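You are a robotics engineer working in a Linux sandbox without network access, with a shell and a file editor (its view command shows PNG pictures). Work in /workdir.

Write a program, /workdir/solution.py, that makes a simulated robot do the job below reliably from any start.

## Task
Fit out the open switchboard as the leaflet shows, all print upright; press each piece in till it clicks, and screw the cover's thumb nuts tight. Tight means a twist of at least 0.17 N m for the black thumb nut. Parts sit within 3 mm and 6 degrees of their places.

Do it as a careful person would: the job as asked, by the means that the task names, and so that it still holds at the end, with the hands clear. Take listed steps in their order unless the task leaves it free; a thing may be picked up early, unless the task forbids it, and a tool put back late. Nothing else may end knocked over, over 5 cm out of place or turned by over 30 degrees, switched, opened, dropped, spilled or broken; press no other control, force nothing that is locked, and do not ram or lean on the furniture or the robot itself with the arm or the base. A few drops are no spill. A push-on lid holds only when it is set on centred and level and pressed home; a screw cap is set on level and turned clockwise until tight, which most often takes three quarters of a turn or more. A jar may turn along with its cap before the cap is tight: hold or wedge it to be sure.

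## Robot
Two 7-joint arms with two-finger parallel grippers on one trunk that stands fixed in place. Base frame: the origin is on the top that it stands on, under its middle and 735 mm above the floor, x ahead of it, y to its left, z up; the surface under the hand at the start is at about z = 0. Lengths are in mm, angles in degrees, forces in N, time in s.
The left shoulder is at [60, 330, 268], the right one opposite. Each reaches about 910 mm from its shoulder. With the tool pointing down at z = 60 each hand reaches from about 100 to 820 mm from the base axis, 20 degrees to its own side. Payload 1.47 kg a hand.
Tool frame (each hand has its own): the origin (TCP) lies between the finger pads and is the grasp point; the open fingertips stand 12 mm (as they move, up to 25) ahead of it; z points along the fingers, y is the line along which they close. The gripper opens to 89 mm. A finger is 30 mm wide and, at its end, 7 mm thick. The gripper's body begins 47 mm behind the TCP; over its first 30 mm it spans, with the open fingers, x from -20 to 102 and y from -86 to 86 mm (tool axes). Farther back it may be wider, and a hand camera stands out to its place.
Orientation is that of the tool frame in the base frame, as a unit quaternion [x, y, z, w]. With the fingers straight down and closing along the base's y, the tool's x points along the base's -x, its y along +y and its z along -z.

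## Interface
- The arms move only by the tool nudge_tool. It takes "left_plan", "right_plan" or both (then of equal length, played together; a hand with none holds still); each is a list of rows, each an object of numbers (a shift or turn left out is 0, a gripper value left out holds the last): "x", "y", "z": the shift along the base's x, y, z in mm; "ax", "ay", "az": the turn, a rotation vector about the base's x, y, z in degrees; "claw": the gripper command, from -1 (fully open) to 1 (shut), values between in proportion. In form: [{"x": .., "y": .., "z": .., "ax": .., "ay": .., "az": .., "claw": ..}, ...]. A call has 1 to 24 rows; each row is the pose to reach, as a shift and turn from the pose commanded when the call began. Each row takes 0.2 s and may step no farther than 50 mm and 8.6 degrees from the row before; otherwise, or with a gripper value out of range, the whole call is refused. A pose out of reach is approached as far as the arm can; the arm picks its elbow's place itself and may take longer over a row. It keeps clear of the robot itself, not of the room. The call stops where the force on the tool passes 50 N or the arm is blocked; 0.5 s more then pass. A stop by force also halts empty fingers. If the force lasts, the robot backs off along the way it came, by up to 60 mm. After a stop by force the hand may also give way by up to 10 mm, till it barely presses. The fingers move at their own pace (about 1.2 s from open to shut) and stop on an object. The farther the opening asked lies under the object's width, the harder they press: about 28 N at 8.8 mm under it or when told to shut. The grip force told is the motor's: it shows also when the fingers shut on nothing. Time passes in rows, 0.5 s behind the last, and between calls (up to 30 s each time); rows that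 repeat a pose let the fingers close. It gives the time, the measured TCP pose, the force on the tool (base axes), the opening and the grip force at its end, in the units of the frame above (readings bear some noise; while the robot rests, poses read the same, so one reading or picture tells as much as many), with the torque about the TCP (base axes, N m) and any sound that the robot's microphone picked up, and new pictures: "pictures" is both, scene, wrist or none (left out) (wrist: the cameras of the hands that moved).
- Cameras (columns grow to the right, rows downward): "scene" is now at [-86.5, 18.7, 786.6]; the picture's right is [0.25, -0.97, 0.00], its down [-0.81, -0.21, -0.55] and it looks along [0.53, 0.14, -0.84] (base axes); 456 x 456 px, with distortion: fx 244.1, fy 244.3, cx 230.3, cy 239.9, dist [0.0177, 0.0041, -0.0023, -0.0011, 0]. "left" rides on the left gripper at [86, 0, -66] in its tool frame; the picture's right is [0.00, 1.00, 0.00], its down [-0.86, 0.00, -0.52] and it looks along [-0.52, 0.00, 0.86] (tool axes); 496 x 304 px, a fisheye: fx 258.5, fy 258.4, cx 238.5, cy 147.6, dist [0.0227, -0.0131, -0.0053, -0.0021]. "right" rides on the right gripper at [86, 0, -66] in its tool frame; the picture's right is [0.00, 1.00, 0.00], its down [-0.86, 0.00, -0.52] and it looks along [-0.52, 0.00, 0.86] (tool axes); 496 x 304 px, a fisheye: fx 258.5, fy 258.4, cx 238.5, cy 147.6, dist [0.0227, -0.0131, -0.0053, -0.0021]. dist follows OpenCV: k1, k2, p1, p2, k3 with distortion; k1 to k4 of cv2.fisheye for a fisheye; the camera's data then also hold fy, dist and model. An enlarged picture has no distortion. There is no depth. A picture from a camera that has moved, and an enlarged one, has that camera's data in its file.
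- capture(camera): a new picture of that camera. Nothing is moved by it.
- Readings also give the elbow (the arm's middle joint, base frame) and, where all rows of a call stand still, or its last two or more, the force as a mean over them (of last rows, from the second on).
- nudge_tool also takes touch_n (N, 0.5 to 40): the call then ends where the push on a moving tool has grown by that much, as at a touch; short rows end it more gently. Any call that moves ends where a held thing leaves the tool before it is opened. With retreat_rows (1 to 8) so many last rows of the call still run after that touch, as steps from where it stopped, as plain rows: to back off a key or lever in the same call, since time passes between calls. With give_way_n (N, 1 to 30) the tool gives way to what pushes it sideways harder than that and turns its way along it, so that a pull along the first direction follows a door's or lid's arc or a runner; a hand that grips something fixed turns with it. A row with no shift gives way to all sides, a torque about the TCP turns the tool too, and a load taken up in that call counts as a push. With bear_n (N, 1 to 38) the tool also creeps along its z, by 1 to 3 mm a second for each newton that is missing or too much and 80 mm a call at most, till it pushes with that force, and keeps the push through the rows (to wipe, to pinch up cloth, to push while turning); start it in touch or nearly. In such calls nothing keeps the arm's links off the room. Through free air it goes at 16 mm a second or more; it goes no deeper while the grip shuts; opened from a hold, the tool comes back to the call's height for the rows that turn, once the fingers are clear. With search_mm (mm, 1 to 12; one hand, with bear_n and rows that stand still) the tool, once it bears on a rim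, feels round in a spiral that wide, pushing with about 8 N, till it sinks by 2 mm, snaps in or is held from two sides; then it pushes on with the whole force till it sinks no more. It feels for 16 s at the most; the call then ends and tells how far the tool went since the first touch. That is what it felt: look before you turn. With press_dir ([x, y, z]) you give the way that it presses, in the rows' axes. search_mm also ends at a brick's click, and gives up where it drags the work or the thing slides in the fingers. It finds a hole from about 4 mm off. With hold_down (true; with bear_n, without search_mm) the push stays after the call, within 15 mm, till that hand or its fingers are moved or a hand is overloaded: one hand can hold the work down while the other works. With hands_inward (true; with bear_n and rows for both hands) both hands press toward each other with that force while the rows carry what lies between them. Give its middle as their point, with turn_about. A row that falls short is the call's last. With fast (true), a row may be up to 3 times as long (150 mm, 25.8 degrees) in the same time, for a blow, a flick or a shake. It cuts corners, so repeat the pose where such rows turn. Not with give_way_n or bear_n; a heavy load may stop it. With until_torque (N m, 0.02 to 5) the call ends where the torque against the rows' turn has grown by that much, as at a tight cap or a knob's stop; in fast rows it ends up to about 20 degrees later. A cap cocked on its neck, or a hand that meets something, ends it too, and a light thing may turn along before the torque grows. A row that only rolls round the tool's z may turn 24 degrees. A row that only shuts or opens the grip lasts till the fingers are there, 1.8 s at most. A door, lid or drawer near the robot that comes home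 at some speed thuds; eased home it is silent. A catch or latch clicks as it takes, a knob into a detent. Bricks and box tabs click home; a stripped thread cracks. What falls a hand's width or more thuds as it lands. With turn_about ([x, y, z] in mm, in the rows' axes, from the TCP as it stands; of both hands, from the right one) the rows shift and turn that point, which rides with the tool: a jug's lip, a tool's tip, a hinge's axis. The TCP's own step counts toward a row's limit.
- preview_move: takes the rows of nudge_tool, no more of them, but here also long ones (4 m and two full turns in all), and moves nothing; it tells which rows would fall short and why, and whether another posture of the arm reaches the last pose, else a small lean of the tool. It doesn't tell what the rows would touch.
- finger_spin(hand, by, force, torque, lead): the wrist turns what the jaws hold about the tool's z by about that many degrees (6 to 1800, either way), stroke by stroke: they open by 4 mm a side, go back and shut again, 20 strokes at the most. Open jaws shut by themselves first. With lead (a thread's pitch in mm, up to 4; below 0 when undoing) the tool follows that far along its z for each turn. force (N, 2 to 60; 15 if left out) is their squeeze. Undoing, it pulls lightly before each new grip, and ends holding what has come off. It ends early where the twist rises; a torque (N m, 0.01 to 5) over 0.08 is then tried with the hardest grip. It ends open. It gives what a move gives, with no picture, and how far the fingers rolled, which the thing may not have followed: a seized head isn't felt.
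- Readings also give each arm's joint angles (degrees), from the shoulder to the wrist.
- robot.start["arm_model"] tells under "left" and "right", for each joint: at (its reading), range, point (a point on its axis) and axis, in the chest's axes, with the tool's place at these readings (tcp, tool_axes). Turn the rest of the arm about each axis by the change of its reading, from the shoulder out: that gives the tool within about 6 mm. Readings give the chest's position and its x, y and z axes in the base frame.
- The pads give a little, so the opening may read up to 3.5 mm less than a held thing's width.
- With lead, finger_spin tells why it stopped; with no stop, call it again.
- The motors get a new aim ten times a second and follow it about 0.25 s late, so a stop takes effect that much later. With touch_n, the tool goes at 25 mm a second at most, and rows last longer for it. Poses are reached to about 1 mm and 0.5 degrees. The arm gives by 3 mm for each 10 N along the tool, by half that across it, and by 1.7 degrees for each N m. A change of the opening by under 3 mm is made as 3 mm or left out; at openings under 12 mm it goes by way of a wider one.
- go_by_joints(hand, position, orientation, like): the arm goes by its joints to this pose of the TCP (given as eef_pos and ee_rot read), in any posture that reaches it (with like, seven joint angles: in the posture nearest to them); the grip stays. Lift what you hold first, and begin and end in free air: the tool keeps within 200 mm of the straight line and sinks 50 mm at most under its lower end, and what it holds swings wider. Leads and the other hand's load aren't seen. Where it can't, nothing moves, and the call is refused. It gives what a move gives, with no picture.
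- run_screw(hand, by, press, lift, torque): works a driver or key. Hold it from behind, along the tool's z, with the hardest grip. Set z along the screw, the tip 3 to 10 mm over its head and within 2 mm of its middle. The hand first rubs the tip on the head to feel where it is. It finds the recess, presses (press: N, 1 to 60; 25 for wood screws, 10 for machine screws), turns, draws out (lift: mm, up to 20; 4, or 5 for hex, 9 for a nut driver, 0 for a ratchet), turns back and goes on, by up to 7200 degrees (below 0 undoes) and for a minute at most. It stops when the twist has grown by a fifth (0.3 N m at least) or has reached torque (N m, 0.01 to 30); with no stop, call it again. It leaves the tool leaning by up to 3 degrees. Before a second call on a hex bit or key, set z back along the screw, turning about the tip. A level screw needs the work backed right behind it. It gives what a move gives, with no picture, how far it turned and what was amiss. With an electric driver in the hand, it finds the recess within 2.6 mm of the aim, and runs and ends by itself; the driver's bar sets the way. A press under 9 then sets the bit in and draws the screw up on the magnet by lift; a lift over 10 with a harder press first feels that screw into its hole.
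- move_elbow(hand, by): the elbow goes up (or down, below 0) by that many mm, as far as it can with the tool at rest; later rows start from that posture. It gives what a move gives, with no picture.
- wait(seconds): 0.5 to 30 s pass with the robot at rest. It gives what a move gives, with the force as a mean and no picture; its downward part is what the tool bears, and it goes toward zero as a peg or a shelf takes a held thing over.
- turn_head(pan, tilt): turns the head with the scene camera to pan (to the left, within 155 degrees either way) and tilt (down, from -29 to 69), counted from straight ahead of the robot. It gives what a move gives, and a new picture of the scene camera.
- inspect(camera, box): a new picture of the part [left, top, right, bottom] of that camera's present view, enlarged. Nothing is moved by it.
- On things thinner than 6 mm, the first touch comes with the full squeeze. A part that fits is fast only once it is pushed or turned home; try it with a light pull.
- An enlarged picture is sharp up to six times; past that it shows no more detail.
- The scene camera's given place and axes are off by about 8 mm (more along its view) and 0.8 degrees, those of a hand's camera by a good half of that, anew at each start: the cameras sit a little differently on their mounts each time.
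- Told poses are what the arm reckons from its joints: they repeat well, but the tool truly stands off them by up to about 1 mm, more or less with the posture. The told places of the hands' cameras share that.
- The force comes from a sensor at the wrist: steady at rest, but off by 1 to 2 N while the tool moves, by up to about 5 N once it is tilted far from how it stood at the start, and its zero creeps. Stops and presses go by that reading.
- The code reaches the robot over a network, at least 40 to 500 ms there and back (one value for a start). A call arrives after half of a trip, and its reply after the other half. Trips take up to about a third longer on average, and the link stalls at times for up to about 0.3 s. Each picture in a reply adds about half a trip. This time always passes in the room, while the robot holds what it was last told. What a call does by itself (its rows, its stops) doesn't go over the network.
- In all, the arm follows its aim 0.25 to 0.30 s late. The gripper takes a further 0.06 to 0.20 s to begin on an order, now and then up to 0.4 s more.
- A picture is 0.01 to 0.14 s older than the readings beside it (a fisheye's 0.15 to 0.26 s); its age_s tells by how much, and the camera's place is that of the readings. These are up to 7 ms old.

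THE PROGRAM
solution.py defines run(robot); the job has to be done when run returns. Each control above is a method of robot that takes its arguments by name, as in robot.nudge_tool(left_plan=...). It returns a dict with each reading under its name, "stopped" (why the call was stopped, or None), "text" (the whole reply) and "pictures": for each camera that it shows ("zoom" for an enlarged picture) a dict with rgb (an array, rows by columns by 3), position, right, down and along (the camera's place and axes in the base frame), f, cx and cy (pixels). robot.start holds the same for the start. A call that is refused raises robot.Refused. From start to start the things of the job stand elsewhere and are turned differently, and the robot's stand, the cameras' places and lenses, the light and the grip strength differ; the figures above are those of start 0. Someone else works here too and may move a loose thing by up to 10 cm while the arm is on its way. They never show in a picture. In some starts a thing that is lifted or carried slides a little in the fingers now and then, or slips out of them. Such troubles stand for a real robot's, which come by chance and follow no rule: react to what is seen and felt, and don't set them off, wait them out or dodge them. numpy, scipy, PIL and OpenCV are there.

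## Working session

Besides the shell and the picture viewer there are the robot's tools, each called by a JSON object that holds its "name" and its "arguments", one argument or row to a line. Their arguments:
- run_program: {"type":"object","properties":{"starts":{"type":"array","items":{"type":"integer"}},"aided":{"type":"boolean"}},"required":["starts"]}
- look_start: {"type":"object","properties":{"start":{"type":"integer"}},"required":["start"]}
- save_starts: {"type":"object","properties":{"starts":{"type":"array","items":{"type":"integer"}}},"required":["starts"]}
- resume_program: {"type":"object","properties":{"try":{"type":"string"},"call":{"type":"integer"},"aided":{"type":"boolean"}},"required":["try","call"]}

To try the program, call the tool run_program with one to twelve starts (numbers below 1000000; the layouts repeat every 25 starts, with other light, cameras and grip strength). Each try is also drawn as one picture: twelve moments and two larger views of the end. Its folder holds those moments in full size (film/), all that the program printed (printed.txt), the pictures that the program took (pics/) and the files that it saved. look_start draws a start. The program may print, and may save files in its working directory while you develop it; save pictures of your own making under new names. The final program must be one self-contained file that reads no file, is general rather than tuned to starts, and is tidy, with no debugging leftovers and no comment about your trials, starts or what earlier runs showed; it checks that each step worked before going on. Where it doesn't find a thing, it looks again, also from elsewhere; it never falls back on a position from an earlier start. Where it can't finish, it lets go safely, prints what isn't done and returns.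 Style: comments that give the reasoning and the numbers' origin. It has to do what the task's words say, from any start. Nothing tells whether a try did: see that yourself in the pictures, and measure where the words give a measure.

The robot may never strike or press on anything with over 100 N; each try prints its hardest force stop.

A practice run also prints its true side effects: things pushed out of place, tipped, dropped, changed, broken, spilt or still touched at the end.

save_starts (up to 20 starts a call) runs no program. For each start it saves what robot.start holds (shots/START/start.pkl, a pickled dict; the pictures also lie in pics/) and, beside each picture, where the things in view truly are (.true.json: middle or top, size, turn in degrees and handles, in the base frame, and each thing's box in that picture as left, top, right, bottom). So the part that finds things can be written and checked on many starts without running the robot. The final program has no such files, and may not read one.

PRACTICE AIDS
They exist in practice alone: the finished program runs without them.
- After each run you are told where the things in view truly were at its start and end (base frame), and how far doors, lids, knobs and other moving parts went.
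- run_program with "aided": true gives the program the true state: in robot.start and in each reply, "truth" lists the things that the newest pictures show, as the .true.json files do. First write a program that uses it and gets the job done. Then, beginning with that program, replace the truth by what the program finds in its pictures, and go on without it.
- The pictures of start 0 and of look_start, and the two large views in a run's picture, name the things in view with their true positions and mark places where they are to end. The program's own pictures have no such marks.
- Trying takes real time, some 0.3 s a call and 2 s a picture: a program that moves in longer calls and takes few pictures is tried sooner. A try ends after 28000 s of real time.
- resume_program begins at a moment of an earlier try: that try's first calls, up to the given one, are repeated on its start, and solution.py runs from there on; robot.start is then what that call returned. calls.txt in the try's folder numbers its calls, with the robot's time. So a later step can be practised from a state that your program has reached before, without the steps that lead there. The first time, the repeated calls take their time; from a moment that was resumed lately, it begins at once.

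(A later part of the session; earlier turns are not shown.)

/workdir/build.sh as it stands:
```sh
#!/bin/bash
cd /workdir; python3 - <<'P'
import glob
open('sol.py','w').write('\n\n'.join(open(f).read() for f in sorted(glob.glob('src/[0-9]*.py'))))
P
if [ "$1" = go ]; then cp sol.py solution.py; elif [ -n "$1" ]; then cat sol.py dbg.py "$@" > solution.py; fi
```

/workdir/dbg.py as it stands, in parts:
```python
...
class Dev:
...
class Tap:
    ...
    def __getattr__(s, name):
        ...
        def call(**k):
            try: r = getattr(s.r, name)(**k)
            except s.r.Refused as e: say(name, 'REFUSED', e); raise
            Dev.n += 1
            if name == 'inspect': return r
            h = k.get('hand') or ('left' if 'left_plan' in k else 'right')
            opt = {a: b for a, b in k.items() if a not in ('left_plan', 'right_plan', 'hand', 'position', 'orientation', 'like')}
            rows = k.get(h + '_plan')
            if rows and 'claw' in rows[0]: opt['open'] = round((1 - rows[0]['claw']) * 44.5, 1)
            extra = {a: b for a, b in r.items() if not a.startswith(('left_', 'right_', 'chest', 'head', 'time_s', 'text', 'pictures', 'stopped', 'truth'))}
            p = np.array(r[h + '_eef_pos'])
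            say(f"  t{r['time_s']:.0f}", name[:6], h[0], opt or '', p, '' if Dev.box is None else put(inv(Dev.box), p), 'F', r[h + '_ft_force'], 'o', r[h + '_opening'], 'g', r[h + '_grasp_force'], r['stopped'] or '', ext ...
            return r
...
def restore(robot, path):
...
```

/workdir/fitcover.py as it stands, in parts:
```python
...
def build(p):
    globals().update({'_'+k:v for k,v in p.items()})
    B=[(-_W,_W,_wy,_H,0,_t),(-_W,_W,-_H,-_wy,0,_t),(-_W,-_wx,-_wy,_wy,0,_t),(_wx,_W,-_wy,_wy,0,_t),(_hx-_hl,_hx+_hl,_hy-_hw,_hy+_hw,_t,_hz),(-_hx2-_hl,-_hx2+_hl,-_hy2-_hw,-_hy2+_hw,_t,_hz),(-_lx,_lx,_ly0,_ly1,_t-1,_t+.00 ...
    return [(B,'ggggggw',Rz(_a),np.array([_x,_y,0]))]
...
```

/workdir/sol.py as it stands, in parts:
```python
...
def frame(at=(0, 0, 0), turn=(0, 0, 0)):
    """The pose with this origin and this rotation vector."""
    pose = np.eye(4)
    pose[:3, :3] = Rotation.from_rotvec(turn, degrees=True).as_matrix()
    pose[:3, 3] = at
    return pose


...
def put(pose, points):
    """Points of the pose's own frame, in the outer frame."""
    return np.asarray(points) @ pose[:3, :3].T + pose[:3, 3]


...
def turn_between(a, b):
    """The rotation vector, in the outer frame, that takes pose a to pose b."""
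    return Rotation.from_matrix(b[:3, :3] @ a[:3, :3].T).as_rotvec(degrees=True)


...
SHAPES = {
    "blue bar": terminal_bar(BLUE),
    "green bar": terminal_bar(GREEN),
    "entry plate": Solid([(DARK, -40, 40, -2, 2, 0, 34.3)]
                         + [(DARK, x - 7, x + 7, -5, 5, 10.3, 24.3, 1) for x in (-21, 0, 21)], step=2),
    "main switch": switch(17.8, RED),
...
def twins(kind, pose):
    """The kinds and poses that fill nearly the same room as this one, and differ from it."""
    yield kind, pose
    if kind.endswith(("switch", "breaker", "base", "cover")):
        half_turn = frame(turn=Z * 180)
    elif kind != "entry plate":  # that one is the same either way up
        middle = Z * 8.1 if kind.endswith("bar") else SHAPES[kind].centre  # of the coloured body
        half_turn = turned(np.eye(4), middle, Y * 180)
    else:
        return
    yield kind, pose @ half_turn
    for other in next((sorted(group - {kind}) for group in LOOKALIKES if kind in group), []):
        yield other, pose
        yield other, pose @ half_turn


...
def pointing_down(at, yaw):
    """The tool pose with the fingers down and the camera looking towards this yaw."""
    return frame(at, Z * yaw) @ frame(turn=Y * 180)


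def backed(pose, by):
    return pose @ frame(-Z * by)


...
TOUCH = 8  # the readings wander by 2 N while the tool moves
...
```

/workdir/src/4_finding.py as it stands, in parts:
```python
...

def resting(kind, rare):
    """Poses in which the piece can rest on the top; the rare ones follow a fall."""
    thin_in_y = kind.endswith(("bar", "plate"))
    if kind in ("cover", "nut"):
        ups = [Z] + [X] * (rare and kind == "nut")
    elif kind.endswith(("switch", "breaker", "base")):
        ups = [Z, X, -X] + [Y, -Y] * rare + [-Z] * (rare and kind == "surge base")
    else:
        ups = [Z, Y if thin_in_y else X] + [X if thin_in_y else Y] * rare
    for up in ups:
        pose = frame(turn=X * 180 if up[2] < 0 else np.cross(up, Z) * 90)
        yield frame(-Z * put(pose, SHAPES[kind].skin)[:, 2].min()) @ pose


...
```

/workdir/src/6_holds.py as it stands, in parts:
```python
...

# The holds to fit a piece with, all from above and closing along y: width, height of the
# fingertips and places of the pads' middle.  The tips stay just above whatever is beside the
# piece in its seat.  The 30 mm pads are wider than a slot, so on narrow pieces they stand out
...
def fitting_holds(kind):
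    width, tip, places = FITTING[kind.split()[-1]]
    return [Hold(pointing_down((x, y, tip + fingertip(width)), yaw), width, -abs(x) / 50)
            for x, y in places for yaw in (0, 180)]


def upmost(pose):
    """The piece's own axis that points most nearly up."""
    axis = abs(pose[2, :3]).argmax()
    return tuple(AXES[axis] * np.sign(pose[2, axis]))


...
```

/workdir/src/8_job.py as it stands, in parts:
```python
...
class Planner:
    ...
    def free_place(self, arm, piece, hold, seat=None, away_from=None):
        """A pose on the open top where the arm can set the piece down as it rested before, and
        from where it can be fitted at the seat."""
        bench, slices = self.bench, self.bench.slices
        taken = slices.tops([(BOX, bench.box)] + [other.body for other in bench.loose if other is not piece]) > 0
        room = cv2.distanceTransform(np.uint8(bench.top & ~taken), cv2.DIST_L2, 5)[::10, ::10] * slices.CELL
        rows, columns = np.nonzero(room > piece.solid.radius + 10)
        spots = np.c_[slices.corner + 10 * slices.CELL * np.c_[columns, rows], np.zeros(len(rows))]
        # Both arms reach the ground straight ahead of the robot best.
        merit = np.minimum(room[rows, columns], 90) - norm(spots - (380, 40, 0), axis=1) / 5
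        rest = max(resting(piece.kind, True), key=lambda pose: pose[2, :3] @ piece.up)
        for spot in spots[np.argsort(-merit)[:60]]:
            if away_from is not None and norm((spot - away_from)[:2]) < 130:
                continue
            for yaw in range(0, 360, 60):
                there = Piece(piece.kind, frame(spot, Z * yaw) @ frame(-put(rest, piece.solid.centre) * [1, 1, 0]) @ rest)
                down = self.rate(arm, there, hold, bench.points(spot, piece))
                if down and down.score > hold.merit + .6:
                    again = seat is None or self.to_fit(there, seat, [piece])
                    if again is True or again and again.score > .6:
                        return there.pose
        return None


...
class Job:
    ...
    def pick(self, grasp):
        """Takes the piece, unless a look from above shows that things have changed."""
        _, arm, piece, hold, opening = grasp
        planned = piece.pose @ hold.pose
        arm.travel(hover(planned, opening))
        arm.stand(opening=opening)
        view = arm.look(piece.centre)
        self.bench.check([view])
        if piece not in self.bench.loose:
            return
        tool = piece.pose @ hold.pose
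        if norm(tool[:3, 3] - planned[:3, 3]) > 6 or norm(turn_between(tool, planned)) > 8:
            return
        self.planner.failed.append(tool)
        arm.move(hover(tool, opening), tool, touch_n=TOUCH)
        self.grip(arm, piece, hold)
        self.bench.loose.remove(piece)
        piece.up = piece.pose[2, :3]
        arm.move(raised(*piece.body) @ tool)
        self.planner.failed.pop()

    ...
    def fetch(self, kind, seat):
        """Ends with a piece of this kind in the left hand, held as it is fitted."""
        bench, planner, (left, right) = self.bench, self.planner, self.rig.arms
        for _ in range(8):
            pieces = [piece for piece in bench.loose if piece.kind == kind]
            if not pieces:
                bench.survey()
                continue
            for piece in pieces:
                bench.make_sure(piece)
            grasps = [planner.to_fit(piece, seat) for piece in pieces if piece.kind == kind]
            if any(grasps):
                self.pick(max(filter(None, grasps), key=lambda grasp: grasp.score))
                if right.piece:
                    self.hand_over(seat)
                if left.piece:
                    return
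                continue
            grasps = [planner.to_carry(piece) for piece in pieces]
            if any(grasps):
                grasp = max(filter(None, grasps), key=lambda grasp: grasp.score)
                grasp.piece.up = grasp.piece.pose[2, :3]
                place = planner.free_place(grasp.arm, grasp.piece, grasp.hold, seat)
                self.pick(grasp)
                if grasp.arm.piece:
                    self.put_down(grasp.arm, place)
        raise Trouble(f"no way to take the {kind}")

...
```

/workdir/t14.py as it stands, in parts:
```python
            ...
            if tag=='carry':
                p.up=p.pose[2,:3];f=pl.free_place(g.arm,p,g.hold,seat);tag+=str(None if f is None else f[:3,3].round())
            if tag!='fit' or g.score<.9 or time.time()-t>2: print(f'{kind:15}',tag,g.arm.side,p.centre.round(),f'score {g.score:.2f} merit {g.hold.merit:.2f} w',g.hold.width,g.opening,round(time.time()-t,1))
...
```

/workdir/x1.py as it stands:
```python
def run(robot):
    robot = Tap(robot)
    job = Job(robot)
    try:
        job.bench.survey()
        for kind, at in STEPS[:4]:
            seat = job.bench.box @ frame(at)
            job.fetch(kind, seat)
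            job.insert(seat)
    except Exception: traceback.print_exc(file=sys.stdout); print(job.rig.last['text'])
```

```bash
cd /workdir && python3 - <<'E'
s=open('src/4_finding.py').read()
s=s.replace('''    for up in ups:
        pose = frame(turn=X * 180 if up[2] < 0 else np.cross(up, Z) * 90)
        yield frame(-Z * put(pose, SHAPES[kind].skin)[:, 2].min()) @ pose
''','''    return [standing(SHAPES[kind], up) for up in ups]
''')
s=s.replace('''def resting(kind, rare):''','''def standing(solid, up):
    """The solid's pose on the top, over the origin, with this axis of its own pointing up."""
    pose = frame(turn=X * 180 if up[2] < 0 else np.cross(up, Z) * 90) @ frame(-solid.centre)
    return frame(-Z * put(pose, solid.skin)[:, 2].min()) @ pose


def resting(kind, rare):''')
open('src/4_finding.py','w').write(s)
s=open('src/8_job.py').read()
s=s.replace("rest = max(resting(piece.kind, True), key=lambda pose: pose[2, :3] @ piece.up)","rest = standing(piece.solid, piece.up)")
s=s.replace("frame(spot, Z * yaw) @ frame(-put(rest, piece.solid.centre) * [1, 1, 0]) @ rest","frame(spot, Z * yaw) @ rest")
s=s.replace("piece.up = piece.pose[2, :3]","piece.up = upmost(piece.pose)").replace("grasp.piece.up = grasp.piece.pose[2, :3]","grasp.piece.up = upmost(grasp.piece.pose)")
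open('src/8_job.py','w').write(s)
s=open('src/6_holds.py').read()
s=s.replace("width, -abs(x) / 50)\n            for x, y in places for yaw in (0, 180)]","width, 1 - .2 * (rank > 0))\n            for rank, (x, y) in enumerate(places) for yaw in (0, 180)]")
s=s.replace("all from above and closing along y: width, height of the\n# fingertips and places of the pads' middle.","all from above and closing along y: width, height of the\n# fingertips and places of the pads' middle, the best first.")
open('src/6_holds.py','w').write(s)
E
sed -i 's/p.up=p.pose\[2,:3\]/p.up=upmost(p.pose)/' t14.py; ./build.sh x1.py; python3 t14.py 7 8 9 10 11 19 4 5 6
```

```text
== 7 9692 [12, 5]
blue bar        carry[220. 111.   6.] left [686. 225.   6.] score 1.35 merit 0.35 w 64.0 78.0 0.6
green bar       carry[220. 111.   6.] left [595. 147.   5.] score 1.35 merit 0.35 w 64.0 78.0 0.5
cartridge       carry[255.  40.   7.] left [558. 190.   7.] score 1.61 merit 1.00 w 49.8 56.8 0.9
blank           carry[392.  40.   8.] left [614. 248.   9.] score 2.00 merit 1.00 w 23.0 37.0 1.6
== 8 9667 [12, 5]
blue bar        fit right [550. 175.   5.] score 0.80 merit 0.25 w 64.0 71.0 0.2
green bar       carry[560. 171.   6.] left [636. 178.   5.] score 1.35 merit 0.35 w 64.0 78.0 0.3
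green breaker   carry[380.  20.   0.] right [257. 245.  37.] score 2.00 merit 1.00 w 17.6 31.6 0.6
yellow breaker  carry[380.  20.   0.] right [298. 297.  37.] score 2.00 merit 1.00 w 17.6 31.6 1.0
yellow breaker  carry[400.  40.   0.] left [382. 244.  37.] score 1.51 merit 0.80 w 44.8 58.8 0.4
nut             carry[400.  40.  17.] left [714. 365.   8.] score 1.58 merit 0.58 w 25.0 39.0 3.1
blank           carry[392.  40.   8.] left [601. 283.   9.] score 2.00 merit 1.00 w 23.0 37.0 1.4
== 9 9394 [12, 5]
green bar       carry[420.  -9.   6.] left [622. 266.   6.] score 1.20 merit 0.35 w 64.0 78.0 0.3
entry plate     carry[420. -20.   0.] left [828. 358.  17.] score 1.24 merit 0.24 w 10.0 24.0 2.3
cartridge       fit right [513. 151.   7.] score 0.34 merit -0.35 w 38.8 52.8 1.2
yellow breaker  carry[380.  40.   0.] left [330. 295.  37.] score 2.00 merit 1.00 w 44.8 58.8 0.1
nut             carry[380.  40.  17.] left [708. 243.   9.] score 1.58 merit 0.58 w 25.0 39.0 3.0
== 10 9459 [12, 5]
green bar       carry[400. -29.   6.] left [655. 279.   5.] score 1.35 merit 0.35 w 64.0 78.0 0.4
entry plate     carry[260. 140.   0.] left [792. 289.  17.] score 0.89 merit -0.01 w 80.0 89 1.7
cartridge       fit right [571. 192.   7.] score 0.70 merit -0.30 w 38.8 52.8 0.4
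green breaker   carry[380.  20.   0.] right [284. 228.  37.] score 2.00 merit 1.00 w 17.6 31.6 0.1
yellow breaker  carry[380.  40.   0.] right [301. 296.  37.] score 2.00 merit 1.00 w 17.6 31.6 0.1
nut             carry[380.  40.   0.] left [320. 394.   8.] score 1.03 merit 0.03 w 25.0 39.0 1.0
blank           carry[392.  40.   8.] left [751. 426.   8.] score 2.00 merit 1.00 w 23.0 37.0 1.3
== 11 9723 [12, 5]
blue bar NONE [491. 182.   6.] 0.5
green bar NONE [565. 154.   5.] 0.4
cartridge       fit right [605. 236.   7.] score 0.49 merit -0.30 w 38.8 52.8 0.3
green breaker   carry[360.   0.   0.] right [284. 199.  37.] score 2.00 merit 1.00 w 17.6 31.6 0.1
blank           carry[380.  40.   0.] right [ 20. 138.  11.] score 2.00 merit 1.00 w 17.0 31.0 2.9
blank NONE [614. 542.   8.] 2.2
== 19 9907 [12, 5]
blue bar        fit right [598. 196.   5.] score 0.82 merit -0.18 w 64.0 78.0 0.1
entry plate     carry[560. 177.   5.] left [777. 307.   5.] score 0.96 merit 0.06 w 80.0 89 0.5
main switch     carry[437. -20.  18.] left [376.  55.  18.] score 0.83 merit -0.05 w 44.8 58.8 4.0
green breaker   carry[380.   0.   0.] right [304. 219.  37.] score 2.00 merit 1.00 w 17.6 31.6 0.1
nut             carry[380.  40.   0.] left [821. 389.   8.] score 1.03 merit 0.03 w 25.0 39.0 1.6
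blank           carry[392.  40.   8.] left [623. 265.   9.] score 2.00 merit 1.00 w 23.0 37.0 1.3
== 4 9430 [12, 5]
blue bar        carry[300. -89.   6.] left [615. 151.   6.] score 1.35 merit 0.35 w 64.0 78.0 0.3
green bar       carry[300. -89.   6.] left [671. 252.   6.] score 1.35 merit 0.35 w 64.0 78.0 0.3
blank           carry[380.  40.   0.] left [839. 380.  11.] score 0.15 merit 0.15 w 17.0 31.0 1.3
== 5 9771 [12, 5]
green bar       carry[ 280. -109.    6.] left [644. 342.   5.] score 1.27 merit 0.27 w 64.0 78.0 0.4
cartridge       carry[368.  18.   7.] left [665. 279.   7.] score 2.00 merit 1.00 w 49.8 63.8 1.1
green breaker   carry[400.  20.   0.] right [280. 218.  37.] score 2.00 merit 1.00 w 17.6 31.6 0.1
yellow breaker  carry[400.  40.   0.] right [308. 259.  37.] score 2.00 merit 1.00 w 17.6 31.6 0.1
nut             carry[400.  40.  17.] right [335. 352.   8.] score -0.85 merit -0.28 w 25.0 32.0 6.6
blank           carry[392.  40.   8.] left [709. 434.   8.] score 1.61 merit 0.61 w 23.0 37.0 1.4
== 6 9454 [12, 5]
green bar       carry[ 260. -149.    6.] left [565. 222.   5.] score 1.35 merit 0.35 w 64.0 78.0 0.3
cartridge       fit right [632. 190.   7.] score 0.65 merit -0.35 w 38.8 52.8 0.3
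green breaker   carry[340.   0.   0.] right [263. 251.  37.] score 2.00 merit 1.00 w 17.6 31.6 0.1
yellow breaker  carry[380.  40.   0.] right [306. 335.  37.] score 1.73 merit 1.00 w 80.0 89 0.1
nut             carry[380.  40.  17.] left [710. 417.   8.] score 1.58 merit 0.58 w 25.0 39.0 3.0
blank           carry[392.  40.   8.] left [501. 160.   8.] score 1.05 merit 0.05 w 44.8 58.8 4.0
blank           carry[392.  40.   8.] left [629. 547.   8.] score 0.19 merit -0.02 w 23.0 30.0 2.1
```

```bash
cd /workdir && python3 - <<'E'
s=open('src/4_finding.py').read()
s=s.replace('''elif kind != "entry plate":  # that one is the same either way up''','''elif kind not in ("entry plate", "nut"):  # these look the same either way up''')
open('src/4_finding.py','w').write(s)
E
./build.sh x1.py
```

```text
(no output)
```

{"name": "run_program", "arguments": {
  "starts": [0,8]
}}

```text
start 0: the program ran to its end; ended at 133 s after 62 calls; force stops 0; side effects: none; picture: runs/014_start0/film.png
truly, at the start (base frame, mm): grey front cover middle [738.0, 578.0, 11.0], turned 135.0 degrees; cable entry plate middle [647.0, 258.0, 17.0], turned 45.0 degrees; red main switch middle [291.0, 101.0, 18.0], turned -5.0 degrees; black leakage switch middle [301.0, -111.0, 18.0], turned 158.0 degrees; surge protector base middle [202.0, 191.0, 18.0], turned 71.0 degrees; orange surge cartridge middle [348.0, -18.0, 7.0], turned 65.0 degrees; orange surge cartridge middle [655.0, 147.0, 7.0], turned -105.0 degrees; green circuit breaker middle [456.0, 20.0, 38.0], turned 61.0 degrees; green circuit breaker middle [293.0, 225.0, 38.0], turned 40.0 degrees; blue circuit breaker middle [492.0, 52.0, 38.0], turned 47.0 degrees; yellow circuit breaker middle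 [398.0, 117.0, 38.0], turned 42.0 degrees; blue circuit breaker middle [380.0, 241.0, 38.0], turned 50.0 degrees; yellow circuit breaker middle [312.0, 314.0, 38.0], turned 32.0 degrees; blue neutral bar middle [497.0, 135.0, 5.0], turned 52.0 degrees; green earth bar middle [542.0, 215.0, 5.0], turned -171.0 degrees; black thumb nut middle [820.0, 369.0, 9.0], turned 63.0 degrees
truly, at the end (base frame, mm): grey front cover middle [738.0, 578.0, 11.0], turned 135.0 degrees; cable entry plate middle [647.0, 258.0, 17.0], turned 45.0 degrees; red main switch middle [291.0, 101.0, 18.0], turned -5.0 degrees; black leakage switch middle [301.0, -111.0, 18.0], turned 158.0 degrees; surge protector base middle [202.0, 191.0, 18.0], turned 71.0 degrees; orange surge cartridge middle [348.0, -18.0, 7.0], turned 65.0 degrees; orange surge cartridge middle [655.0, 147.0, 7.0], turned -105.0 degrees; green circuit breaker middle [456.0, 20.0, 38.0], turned 61.0 degrees; green circuit breaker middle [293.0, 225.0, 38.0], turned 40.0 degrees; blue circuit breaker middle [492.0, 52.0, 38.0], turned 47.0 degrees; yellow circuit breaker middle [398.0, 117.0, 38.0], turned 42.0 degrees; blue circuit breaker middle [380.0, 241.0, 38.0], turned 50.0 degrees; yellow circuit breaker middle [312.0, 314.0, 38.0], turned 32.0 degrees; blue neutral bar middle [404.0, 353.0, 37.0], turned 45.0 degrees; green earth bar middle [542.0, 215.0, 5.0], turned -171.0 degrees; black thumb nut middle [820.0, 369.0, 9.0], turned 63.0 degrees
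 o 10.8 g 27.9 stopped in row 1 (left hand): the force on the tool changed by as much as was asked; the commanded pose now lies on the row's line, as far along as the tool got {"left joints allow a turn about the tool's z of": [30.0, -310.0]}
[59]   t127 nudge_ l {'bear_n': 15} [405.2 354.1  60.3] [-82.6  64.   60.3] F [-4.4, 0.1, 12.6] o 10.8 g 27.7  {"left joints allow a turn about the tool's z of": [30.0, -310.0]}
[60]   t130 nudge_ l {'bear_n': 33} [405.  353.7  59. ] [-83.1  63.9  59. ] F [-16.0, 0.9, 34.6] o 10.8 g 27.9  {"left joints allow a turn about the tool's z of": [30.0, -310.0], 'heard': 'snap'}
[61]   t132 nudge_ l {'open': 20.0} [405.  353.7  58.9] [-83.1  63.9  58.9] F [-0.1, 0.1, 0.1] o 19.6 g 0.1  {"left joints allow a turn about the tool's z of": [30.0, -310.0]}
[62]   t133 nudge_ l  [406.1 353.4 116.6] [-82.5  62.9 116.6] F [0.0, 0.1, -0.1] o 19.6 g 0.0  {"left joints allow a turn about the tool's z of": [40.0, -360.0]}
Traceback (most recent call last):
  File "solution.py", line 1564, in run
    job.insert(seat)
    ~~~~~~~~~~^^^^^^
  File "solution.py", line 1525, in g
    t = time.process_time(); r = f(self, *a, **k)
                                 ~^^^^^^^^^^^^^^^
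  File "solution.py", line 1455, in insert
    self.let_go(arm, 70)
    ~~~~~~~~~~~^^^^^^^^^
  File "solution.py", line 1383, in let_go
    arm.move(backed(arm.pose, back))
    ~~~~~~~~^^^^^^^^^^^^^^^^^^^^^^^^
  File "solution.py", line 927, in move
    self.check_arrival(goals[-1])
    ~~~~~~~~~~~~~~~~~~^^^^^^^^^^^
  File "solution.py", line 932, in check_arrival
    raise Trouble(f"the {self.side} hand stopped short: {self.rig.last['stopped']}")
<run_path>.Trouble: the left hand stopped short: None
time_s: 132.6
left_eef_pos: [406.1, 353.4, 116.6]
left_ee_rot: [-0.384, 0.923, -0.001, -0.007]
left_ft_force: [0.0, 0.1, -0.1]
left_moment: [-0.01, -0.02, 0.0]
left_opening: 19.6
left_grasp_force: 0.0
left_joint angles: [-1.2, -12.9, -2.9, 150.5, -0.5, 43.1, -138.5]
left_elbow: [46.0, 331.9, 564.9]
right_eef_pos: [400.2, -36.5, 234.1]
right_ee_rot: [-0.652, 0.654, 0.273, 0.271]
right_ft_force: [-0.4, 1.0, -1.7]
right_moment: [0.08, -0.02, -0.04]
right_opening: 72.8
right_grasp_force: 0.1
right_joint angles: [31.9, -14.7, -5.3, 141.7, 58.2, 46.6, 77.0]
right_elbow: [43.0, -347.2, 565.1]
left joints allow a turn about the tool's z of: [40.0, -360.0]
chest position: [-0.1, 0.1, 268.1]
chest axes: [[1.0, 0.0, 0.0], [0.0, 1.0, 0.0], [0.0, 0.0, 1.0]]
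head pan, tilt: [14.3, 56.9]

start 8: the program ran to its end; ended at 139 s after 64 calls; force stops 0; side effects: none; picture: runs/014_start8/film.png
truly, at the start (base frame, mm): grey front cover middle [784.0, 589.0, 11.0], turned 135.0 degrees; cable entry plate middle [701.0, 272.0, 17.0], turned 34.0 degrees; red main switch middle [377.0, 39.0, 38.0], turned 25.0 degrees; black leakage switch middle [244.0, 73.0, 18.0], turned 68.0 degrees; surge protector base middle [145.0, 199.0, 18.0], turned -64.0 degrees; orange surge cartridge middle [302.0, -57.0, 7.0], turned -67.0 degrees; orange surge cartridge middle [393.0, -70.0, 7.0], turned -110.0 degrees; green circuit breaker middle [459.0, 40.0, 38.0], turned 44.0 degrees; green circuit breaker middle [258.0, 245.0, 38.0], turned 43.0 degrees; blue circuit breaker middle [478.0, 81.0, 38.0], turned 37.0 degrees; yellow circuit breaker middle [383.0, 244.0, 39.0], turned 52.0 degrees; blue circuit breaker middle [384.0, 141.0, 38.0], turned 44.0 degrees; yellow circuit breaker middle [299.0, 297.0, 38.0], turned 48.0 degrees; blue neutral bar middle [552.0, 176.0, 5.0], turned 128.0 degrees; green earth bar middle [638.0, 179.0, 5.0], turned -128.0 degrees; black thumb nut middle [423.0, 174.0, 9.0], turned -47.0 degrees
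truly, at the end (base frame, mm): grey front cover middle [784.0, 589.0, 11.0], turned 135.0 degrees; cable entry plate middle [701.0, 272.0, 17.0], turned 34.0 degrees; red main switch middle [377.0, 39.0, 38.0], turned 25.0 degrees; black leakage switch middle [244.0, 73.0, 18.0], turned 68.0 degrees; surge protector base middle [145.0, 199.0, 18.0], turned -64.0 degrees; orange surge cartridge middle [302.0, -57.0, 7.0], turned -67.0 degrees; orange surge cartridge middle [393.0, -70.0, 7.0], turned -110.0 degrees; green circuit breaker middle [459.0, 40.0, 38.0], turned 44.0 degrees; green circuit breaker middle [258.0, 245.0, 38.0], turned 43.0 degrees; blue circuit breaker middle [478.0, 81.0, 38.0], turned 37.0 degrees; yellow circuit breaker middle [383.0, 244.0, 39.0], turned 52.0 degrees; blue circuit breaker middle [384.0, 141.0, 38.0], turned 44.0 degrees; yellow circuit breaker middle [299.0, 297.0, 38.0], turned 48.0 degrees; blue neutral bar middle [404.0, 353.0, 38.0], turned 45.0 degrees; green earth bar middle [638.0, 179.0, 5.0], turned -128.0 degrees; black thumb nut middle [423.0, 174.0, 9.0], turned -47.0 degrees
0.5, -0.3, 0.0] o 10.8 g 28.0 stopped in row 1 (left hand): the force on the tool changed by as much as was asked; the commanded pose now lies on the row's line, as far along as the tool got {"left joints allow a turn about the tool's z of": [30.0, -310.0]}
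[60]   t132 nudge_ l {'bear_n': 15} [405.2 353.9  58. ] [-82.6  62.9  58. ] F [-5.0, 0.0, 14.6] o 10.8 g 28.7  {"left joints allow a turn about the tool's z of": [30.0, -310.0]}
[61]   t135 nudge_ l {'bear_n': 33} [405.1 354.1  57. ] [-82.6  63.1  57. ] F [-13.9, -1.0, 31.2] o 10.8 g 27.6  {"left joints allow a turn about the tool's z of": [30.0, -310.0]}
[62]   t137 nudge_ l {'open': 20.0} [405.2 353.9  58. ] [-82.6  62.9  58. ] F [-0.1, -0.2, -0.2] o 19.6 g 0.0  {"left joints allow a turn about the tool's z of": [30.0, -310.0]}
[63]   t139 nudge_ l  [404.4 354.  114.7] [-83.1  63.6 114.7] F [0.0, 0.3, -0.1] o 19.6 g 0.0  {"left joints allow a turn about the tool's z of": [40.0, -360.0]}
Traceback (most recent call last):
  File "solution.py", line 1564, in run
    job.insert(seat)
    ~~~~~~~~~~^^^^^^
  File "solution.py", line 1525, in g
    t = time.process_time(); r = f(self, *a, **k)
                                 ~^^^^^^^^^^^^^^^
  File "solution.py", line 1455, in insert
    self.let_go(arm, 70)
    ~~~~~~~~~~~^^^^^^^^^
  File "solution.py", line 1383, in let_go
    arm.move(backed(arm.pose, back))
    ~~~~~~~~^^^^^^^^^^^^^^^^^^^^^^^^
  File "solution.py", line 927, in move
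    self.check_arrival(goals[-1])
    ~~~~~~~~~~~~~~~~~~^^^^^^^^^^^
  File "solution.py", line 932, in check_arrival
    raise Trouble(f"the {self.side} hand stopped short: {self.rig.last['stopped']}")
<run_path>.Trouble: the left hand stopped short: None
time_s: 138.6
left_eef_pos: [404.4, 354.0, 114.7]
left_ee_rot: [-0.384, 0.924, -0.003, 0.003]
left_ft_force: [0.0, 0.3, -0.1]
left_moment: [-0.05, -0.01, 0.0]
left_opening: 19.6
left_grasp_force: 0.0
left_joint angles: [-1.3, -13.7, -2.9, 152.0, -0.7, 41.2, -138.5]
left_elbow: [41.1, 331.9, 564.9]
right_eef_pos: [400.0, -24.6, 245.5]
right_ee_rot: [0.654, 0.653, 0.27, -0.271]
right_ft_force: [-0.4, -0.1, 0.0]
right_moment: [0.02, -0.01, -0.1]
right_opening: 72.8
right_grasp_force: 0.1
right_joint angles: [31.7, -14.8, -3.4, 140.2, 57.5, 46.4, -100.2]
right_elbow: [41.0, -344.9, 565.1]
left joints allow a turn about the tool's z of: [40.0, -360.0]
chest position: [-0.0, 0.1, 268.0]
chest axes: [[1.0, 0.0, 0.0], [0.0, 1.0, 0.0], [0.0, 0.0, 1.0]]
head pan, tilt: [16.4, 55.7]
```

```bash
cd /workdir && sed -i "s/'left_', 'right_', 'chest'/'left', 'right', 'chest'/" dbg.py; cat > sh.sh <<'E'
#!/bin/bash
# short log: sh.sh RUNDIR from to
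sed -e 's/{"left joints allow[^]]*\]}\?//; s/{"right joints allow[^]]*\]}\?//; s/stopped in row \([0-9]*\) ([a-z]* hand): the force on the tool changed by as much as was asked; the commanded pose now lies on the row.s line, as far along as the tool got/TOUCH r\1/' $1/printed.txt | awk -v a=${2:-0} -v b=${3:-99999} '{ if (match($0,/^\[[0-9]+\]/)) n=substr($0,2,RLENGTH-2)+0; if (n>=a && n<=b) print }' | cut -c1-${4:-260}
E
chmod +x sh.sh; ./sh.sh runs/014_start0 0 62 400 | grep -v "^[a-zA-Z ]"
```

```text
[1]   t2 go_by_ l  [683.7 519.7 336.2]  F [-0.6, 0.5, 0.1] o 88.7 g 0.1  
[3]   t5 go_by_ l  [604.1 453.7 373.8]  F [-0.3, 0.1, 0.0] o 88.7 g 0.0  
[5]   t8 go_by_ l  [647.4 383.7 355.3]  F [0.1, 0.5, 0.0] o 88.7 g 0.0  
[7]   t10 go_by_ l  [401.2 465.7 336.4]  F [0.0, 0.4, 0.2] o 88.7 g 0.0  
[9]   t12 go_by_ l  [470.5 406.1 355.6]  F [0.0, 0.5, 0.0] o 88.7 g 0.0  
[11]   t14 go_by_ l  [537.6 254.1 359.4]  F [0.0, 0.2, -0.1] o 88.7 g 0.1  
[13]   t17 go_by_ r  [ 369.6 -329.8  330.1]  F [0.2, 0.0, 0.1] o 88.7 g 0.1  
[14]   t19 go_by_ l  [405.6 113.3 362.2]  F [-0.2, 0.6, -0.2] o 88.7 g 0.0  
[16]   t21 go_by_ l  [309.3 251.5 366.5]  F [0.2, 0.4, 0.3] o 88.7 g 0.0  
[18]   t25 go_by_ r  [378.2 -64.3 342.3]  F [-0.1, 1.4, -0.8] o 88.7 g 0.0  
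[20]   t28 go_by_ r  [268.9  66.1 342.8]  F [-0.2, 1.6, -0.9] o 88.7 g 0.1  
[22]   t30 go_by_ r  [443.8 211.1 345.9]  F [0.1, 0.2, -0.4] o 88.7 g 0.0  
[24]   t32 go_by_ r  [543.6 160.7 335.3]  F [-0.5, 1.7, -2.0] o 88.7 g 0.0  
[26]   t36 go_by_ l  [563.1 466.2 329.8]  F [0.0, 0.4, -0.4] o 88.7 g 0.0  
[27]   t38 go_by_ r  [454.  320.  230.2]  F [-0.3, 0.4, -0.5] o 88.7 g 0.0  
[29]   t43 go_by_ r  [496.2 296.2 231.5]  F [0.3, -0.2, -0.5] o 88.7 g 0.0  
[31]   t46 go_by_ r  [377.7 321.3 197.5]  F [-0.1, -0.7, -0.1] o 88.7 g 0.2  
[33]   t49 go_by_ r  [ 369.6 -330.   330.6]  F [0.1, 0.0, 0.0] o 88.7 g 0.2  
[34]   t52 go_by_ l  [454.1 320.9 230.1]  F [-0.1, 0.1, -0.3] o 88.7 g 0.1  
[36]   t58 go_by_ l  [523.8 341.1 239.8]  F [-0.2, 0.2, 0.1] o 88.7 g 0.0  
[38]   t62 go_by_ l  [523.7 393.5 239.7]  F [-0.1, 0.1, 0.0] o 88.7 g 0.0  
[39] box [508.9 367.4   0. ] [ 0.   0.  45.1] [(array([-0.2,  0.7, -1.5]), array([-6.3, -0.6, -1.2])), (array([ 1.3, -1.8,  4.3]), array([ 1.9, -2.9, -0.1]))]
[39] search 20s missing [] cover [738. 578.  11.] [0 0 1] 1.10; nut [820. 369.   8.] [0 0 1] 1.00; nut [547.  67.   8.] [0 0 1] 1.00; cartridge [655. 146.   7.] [-1  0  0] 0.07; cartridge [347. -19.   7.] [1 0 0] 0.04; blue bar [497. 134.   6.] [0 1 0] 0.13; main switch [290. 100.  18.] [1 0 0] 1.15; leakage switch [ 301. -111.   18.] [1 0 0] 0.17; green bar [542. 215.   5.] [0 1 0] 0.12; green br
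[39] FETCH blue bar real 106 cpu 24
[39] sure blue bar 0.13
[39] PICK blue bar right [497.1 134.3   5.5] score 1.11 merit 0.27 w 64.0 o 78.0 z [  0.  -0. -10.]
[40]   t87 go_by_ r  [491.6 138.2 126.3] [-174.5 -149.6  126.3] F [0.5, 0.0, -0.1] o 88.7 g 0.0  
[41]   t89 nudge_ r {'open': 78.0} [491.3 139.6 126.3] [-173.7 -148.4  126.3] F [0.3, 0.0, 0.0] o 78.1 g 0.0  
[42]    check nut 0.80 col 0.81 [-0.1  0.7 -0. ] [ 0.  0. -0.]
[42]    check blue bar 0.78 col 0.96 [-0.4 -0.1 -0. ] [ 0.  -0.  -0.2]
[42]    check green bar 0.83 col 0.93 [-0.6 -0.6  0. ] [-0.   0.  -0.7]
[42]    check blue breaker 0.85 col 0.91 [ 0.   0.7 -0. ] [-0.   0.  -0.2]
[43]   t94 nudge_ r {'touch_n': 8} [489.8 138.4  20.6] [-175.6 -148.2   20.6] F [0.1, -0.2, -0.2] o 78.1 g 0.1  
[44]   t96 nudge_ r {'open': 0.0} [489.9 138.8  21.4] [-175.2 -148.    21.4] F [0.1, -0.1, 0.5] o 64.0 g 26.4  
[45]   t98 nudge_ r  [490.1 139.3 122. ] [-174.8 -147.8  122. ] F [0.1, -0.1, -0.1] o 64.0 g 27.4  
[45] HANDOVER
[46]   t102 go_by_ r  [399.3  27.2 170.4] [-318.2 -162.6  170.4] F [-0.2, 1.1, -2.3] o 64.0 g 27.8  
[47]   t105 go_by_ l  [399.9 123.2 243.5] [-249.9  -95.3  243.5] F [-0.6, 0.1, 0.1] o 88.7 g 0.1  
[48]   t107 nudge_ l {'open': 23.0} [400.2 123.5 243.5] [-249.4  -95.3  243.5] F [-0.6, 0.1, 0.0] o 22.8 g 0.1  
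[49]    fit hand_over blue bar 0.94 shift [0.3 1.7 0.2] turn [ 1.3 -0.1  0.2]
[50]   t111 nudge_ l {'touch_n': 8} [398.8  58.8 180.5] [-296.2 -140.   180.5] F [0.0, 0.2, 0.0] o 22.8 g 0.0  
[51]   t113 nudge_ l {'open': 0.0} [398.9  59.1 180.3] [-295.9 -139.8  180.3] F [0.6, 1.5, 0.1] o 10.8 g 27.8  
[52]   t114 nudge_ r {'open': 73.0} [399.3  27.5 171. ] [-318.  -162.4  171. ] F [-0.3, 1.2, -1.7] o 72.8 g 0.1  
[53]   t115 nudge_ r  [400.3 -37.  233.8] [-363.  -208.7  233.8] F [-0.5, 1.1, -1.8] o 72.8 g 0.1  
[53] INSERT blue bar
[54]   t119 go_by_ l  [403.6 352.2 132.7] [-85.1  63.8 132.7] F [-0.1, 0.2, -0.1] o 10.8 g 27.9  
[55]    fit insert blue bar 0.85 shift [-1.3  0.8 -1.5] turn [-0.4 -0.8  0.2]
[55]    fit insert box 0.66 shift [-0.  -0.1  0.7] turn [-0.   0.  -0.1]
[56]   t123 nudge_ l {'touch_n': 8} [404.1 353.5  71.3] [-83.8  64.4  71.3] F [0.1, 0.0, 0.0] o 10.8 g 28.4  
[58]   t124 nudge_ l {'touch_n': 5} [404.9 353.9  60.7] [-83.   64.1  60.7] F [-0.4, -0.1, 1.2] o 10.8 g 27.9 TOUCH r1 
[59]   t127 nudge_ l {'bear_n': 15} [405.2 354.1  60.3] [-82.6  64.   60.3] F [-4.4, 0.1, 12.6] o 10.8 g 27.7  
[60]   t130 nudge_ l {'bear_n': 33} [405.  353.7  59. ] [-83.1  63.9  59. ] F [-16.0, 0.9, 34.6] o 10.8 g 27.9  , 'heard': 'snap'}
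[61]   t132 nudge_ l {'open': 20.0} [405.  353.7  58.9] [-83.1  63.9  58.9] F [-0.1, 0.1, 0.1] o 19.6 g 0.1  
[62]   t133 nudge_ l  [406.1 353.4 116.6] [-82.5  62.9 116.6] F [0.0, 0.1, -0.1] o 19.6 g 0.0  
<run_path>.Trouble: the left hand stopped short: None
```

View /workdir/runs/014_start0/film.png

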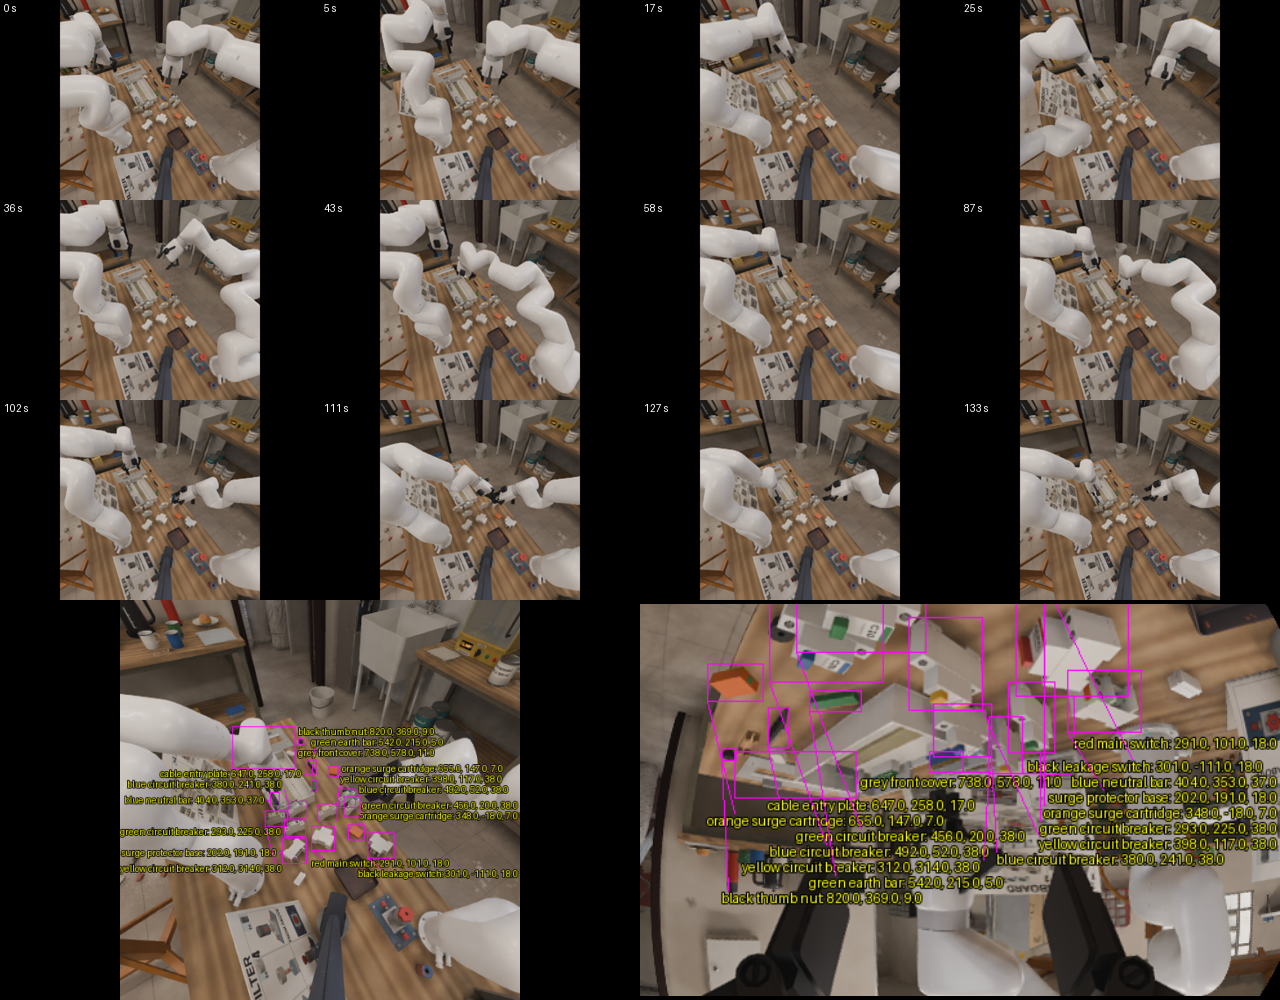

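```bash
cd /workdir && ./sh.sh runs/014_start8 53 63 200 | grep "^\["; ls runs/014_start8/s*.pkl; cat > x2.py <<'E'
def run(robot):
    job = restore(Tap(robot), '/workdir/runs/014_start8/s0054.pkl'); Dev.n = 59
    arm = job.rig.left
    def t(f, *a, **k):
        try:
            r = f(*a, **k); print('      ', r['left_moment'], turn_between(pointing_down((0,0,0),45), arm.pose)*10); return r
        except robot.Refused as e: pass
    t(arm.stand, 10, bear_n=15, give_way_n=2)
    t(arm.stand, 3)
    t(arm.stand, 15, bear_n=25, give_way_n=2)
    t(arm.stand, 3)
    r = t(arm.stand, 15, bear_n=33, give_way_n=2)
    if r: print(r['text'])
    t(arm.stand, 15, bear_n=38)
    t(arm.stand, 3)
    t(arm.stand, 3, opening=20)
    t(arm.glide, backed(arm.pose, 20))
    t(arm.stand, 3)
    t(arm.glide, backed(arm.pose, 40))
    t(arm.stand, 3)
E
./build.sh x2.py
```

```text
[53]   t119 nudge_ r {'open': 73.0} [399.8  38.8 181.8] [-308.8 -156.5  181.8] F [-0.5, 0.2, -0.1] o 72.8 g 0.0  
[54]   t120 nudge_ r  [399.6 -25.  245.5] [-353.9 -201.6  245.5] F [-0.4, 0.2, 0.1] o 72.8 g 0.0  
[54] INSERT blue bar
[55]   t124 go_by_ l  [401.7 353.2 132.5] [-85.6  64.9 132.5] F [-0.2, 0.0, -0.3] o 10.8 g 27.8  
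[56]    fit insert blue bar 0.81 shift [-2.3 -0.3  1.5] turn [ 0.1  0.3 -0.3]
[56]    fit insert box 0.60 shift [-0.5 -0.9  0.2] turn [0. 0. 0.]
[57]   t128 nudge_ l {'touch_n': 8} [403.9 353.6  68.3] [-83.8  63.6  68.3] F [0.3, -0.1, -0.1] o 10.8 g 27.9  
[59]   t130 nudge_ l {'touch_n': 5} [404.9 353.9  58.2] [-82.8  63.1  58.2] F [0.5, -0.3, 0.0] o 10.8 g 28.0 TOUCH r1 
[60]   t132 nudge_ l {'bear_n': 15} [405.2 353.9  58. ] [-82.6  62.9  58. ] F [-5.0, 0.0, 14.6] o 10.8 g 28.7  
[61]   t135 nudge_ l {'bear_n': 33} [405.1 354.1  57. ] [-82.6  63.1  57. ] F [-13.9, -1.0, 31.2] o 10.8 g 27.6  
[62]   t137 nudge_ l {'open': 20.0} [405.2 353.9  58. ] [-82.6  62.9  58. ] F [-0.1, -0.2, -0.2] o 19.6 g 0.0  
[63]   t139 nudge_ l  [404.4 354.  114.7] [-83.1  63.6 114.7] F [0.0, 0.3, -0.1] o 19.6 g 0.0  
runs/014_start8/s0040.pkl
runs/014_start8/s0054.pkl
```

{"name": "resume_program", "arguments": {
  "try": "014_start8",
  "call": 59
}}

```text
start 8: the program ran to its end; ended at 152 s after 12 calls; force stops 0; side effects: none; picture: runs/015_start8/film.png
truly, at the start (base frame, mm): grey front cover middle [784.0, 589.0, 11.0], turned 135.0 degrees; cable entry plate middle [701.0, 272.0, 17.0], turned 34.0 degrees; red main switch middle [377.0, 39.0, 38.0], turned 25.0 degrees; black leakage switch middle [244.0, 73.0, 18.0], turned 68.0 degrees; surge protector base middle [145.0, 199.0, 18.0], turned -64.0 degrees; orange surge cartridge middle [302.0, -57.0, 7.0], turned -67.0 degrees; orange surge cartridge middle [393.0, -70.0, 7.0], turned -110.0 degrees; green circuit breaker middle [459.0, 40.0, 38.0], turned 44.0 degrees; green circuit breaker middle [258.0, 245.0, 38.0], turned 43.0 degrees; blue circuit breaker middle [478.0,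 81.0, 38.0], turned 37.0 degrees; yellow circuit breaker middle [383.0, 244.0, 39.0], turned 52.0 degrees; blue circuit breaker middle [384.0, 141.0, 38.0], turned 44.0 degrees; yellow circuit breaker middle [299.0, 297.0, 38.0], turned 48.0 degrees; blue neutral bar middle [552.0, 176.0, 5.0], turned 128.0 degrees; green earth bar middle [638.0, 179.0, 5.0], turned -128.0 degrees; black thumb nut middle [423.0, 174.0, 9.0], turned -47.0 degrees
truly, at the end (base frame, mm): grey front cover middle [784.0, 589.0, 11.0], turned 135.0 degrees; cable entry plate middle [701.0, 272.0, 17.0], turned 34.0 degrees; red main switch middle [377.0, 39.0, 38.0], turned 25.0 degrees; black leakage switch middle [244.0, 73.0, 18.0], turned 68.0 degrees; surge protector base middle [145.0, 199.0, 18.0], turned -64.0 degrees; orange surge cartridge middle [302.0, -57.0, 7.0], turned -67.0 degrees; orange surge cartridge middle [393.0, -70.0, 7.0], turned -110.0 degrees; green circuit breaker middle [459.0, 40.0, 38.0], turned 44.0 degrees; green circuit breaker middle [258.0, 245.0, 38.0], turned 43.0 degrees; blue circuit breaker middle [478.0, 81.0, 38.0], turned 37.0 degrees; yellow circuit breaker middle [383.0, 244.0, 39.0], turned 52.0 degrees; blue circuit breaker middle [384.0, 141.0, 38.0], turned 44.0 degrees; yellow circuit breaker middle [299.0, 297.0, 38.0], turned 48.0 degrees; blue neutral bar middle [404.0, 353.0, 37.0], turned 45.0 degrees; green earth bar middle [638.0, 179.0, 5.0], turned -128.0 degrees; black thumb nut middle [423.0, 174.0, 9.0], turned -47.0 degrees
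82.7  63.3  58.6] F [-1.0, -0.8, 15.7] o 10.8 g 27.7  
       [0.05, 0.09, -0.01] [ 0.9 -2.1  2.8]
[62]   t136 nudge_ l {'bear_n': 25, 'give_way_n': 2} [404.5 353.8  57.6] [-83.2  63.4  57.6] F [-1.3, -1.4, 24.9] o 10.8 g 28.5  {'heard': 'snap'}
       [-0.02, 0.02, -0.03] [-0.2 -2.6  3.9]
[63]   t137 nudge_ l  [404.5 353.8  57.6] [-83.2  63.4  57.6] F [-1.4, -1.3, 25.0] o 10.8 g 27.4  
       [-0.02, 0.0, -0.03] [ 0.3 -3.6  3.9]
[64]   t141 nudge_ l {'bear_n': 33, 'give_way_n': 2} [404.5 353.8  57.4] [-83.2  63.4  57.4] F [-1.6, 0.4, 34.4] o 10.8 g 27.4  
       [-0.01, 0.05, 0.01] [-0.2 -2.6  2.8]
time_s: 140.7
left_eef_pos: [404.5, 353.8, 57.4]
left_ee_rot: [-0.385, 0.923, -0.001, 0.002]
left_ft_force: [-1.6, 0.4, 34.4]
left_mean force: [-1.71, -0.1, 32.66]
left_moment: [-0.01, 0.05, 0.01]
left_opening: 10.8
left_grasp_force: 27.4
left_joint angles: [-0.8, -3.8, -3.2, 154.4, -0.4, 29.1, -138.4]
left_elbow: [93.0, 332.8, 564.0]
right_eef_pos: [399.6, -24.9, 245.8]
right_ee_rot: [0.652, 0.654, 0.271, -0.272]
right_ft_force: [-0.2, 0.2, 0.1]
right_mean force: [-0.33, 0.07, 0.07]
right_moment: [-0.03, 0.02, -0.08]
right_opening: 72.8
right_grasp_force: 0.0
right_joint angles: [31.4, -14.8, -3.3, 140.1, 57.6, 46.8, -100.6]
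right_elbow: [41.0, -344.9, 564.8]
left joints allow a turn about the tool's z of: [30.0, -310.0]
chest position: [-0.1, 0.0, 268.0]
chest axes: [[1.0, 0.0, 0.0005], [0.0, 1.0, 0.0004], [-0.0005, -0.0004, 1.0]]
head pan, tilt: [16.4, 55.7]
[65]   t144 nudge_ l {'bear_n': 38} [404.5 353.8  57.2] [-83.2  63.4  57.2] F [-2.8, 0.4, 37.4] o 10.8 g 27.9  
       [-0.01, 0.09, 0.01] [ 0.9 -2.1  2.8]
[66]   t146 nudge_ l  [404.5 353.9  57.2] [-83.1  63.4  57.2] F [-3.1, 0.3, 37.3] o 10.8 g 28.0  
       [-0.01, 0.06, -0.01] [ 0.9 -2.1  2.8]
[67]   t148 nudge_ l {'open': 20.0} [404.4 353.9  57.2] [-83.2  63.5  57.2] F [0.1, 0.1, -0.6] o 19.6 g 0.0  
       [-0.01, 0.01, -0.01] [ 0.9 -2.1  2.8]
[68]   t149 nudge_ l  [398.6 352.7  59.3] [-88.1  66.7  59.3] F [5.6, -1.3, -0.2] o 19.2 g 0.0  
       [0.0, -0.01, -0.05] [-3.7  5.9  1.8]
[69]   t150 nudge_ l  [398.3 352.8  59.3] [-88.3  67.   59.3] F [5.6, -1.3, -0.2] o 19.6 g 0.1  
       [0.01, -0.01, -0.04] [-3.5  8.5  1.3]
[70]   t151 nudge_ l  [394.9 352.9  97.1] [-90.6  69.5  97.1] F [-0.3, 0.0, -0.6] o 19.6 g 0.1  
       [0.0, -0.04, -0.02] [-4.4 10.6  2.8]
[71]   t152 nudge_ l  [394.8 353.4  98. ] [-90.3  69.9  98. ] F [0.4, 0.1, -0.6] o 19.6 g 0.1  
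       [-0.02, 0.06, -0.01] [-3.8 12.1  2.8]
```

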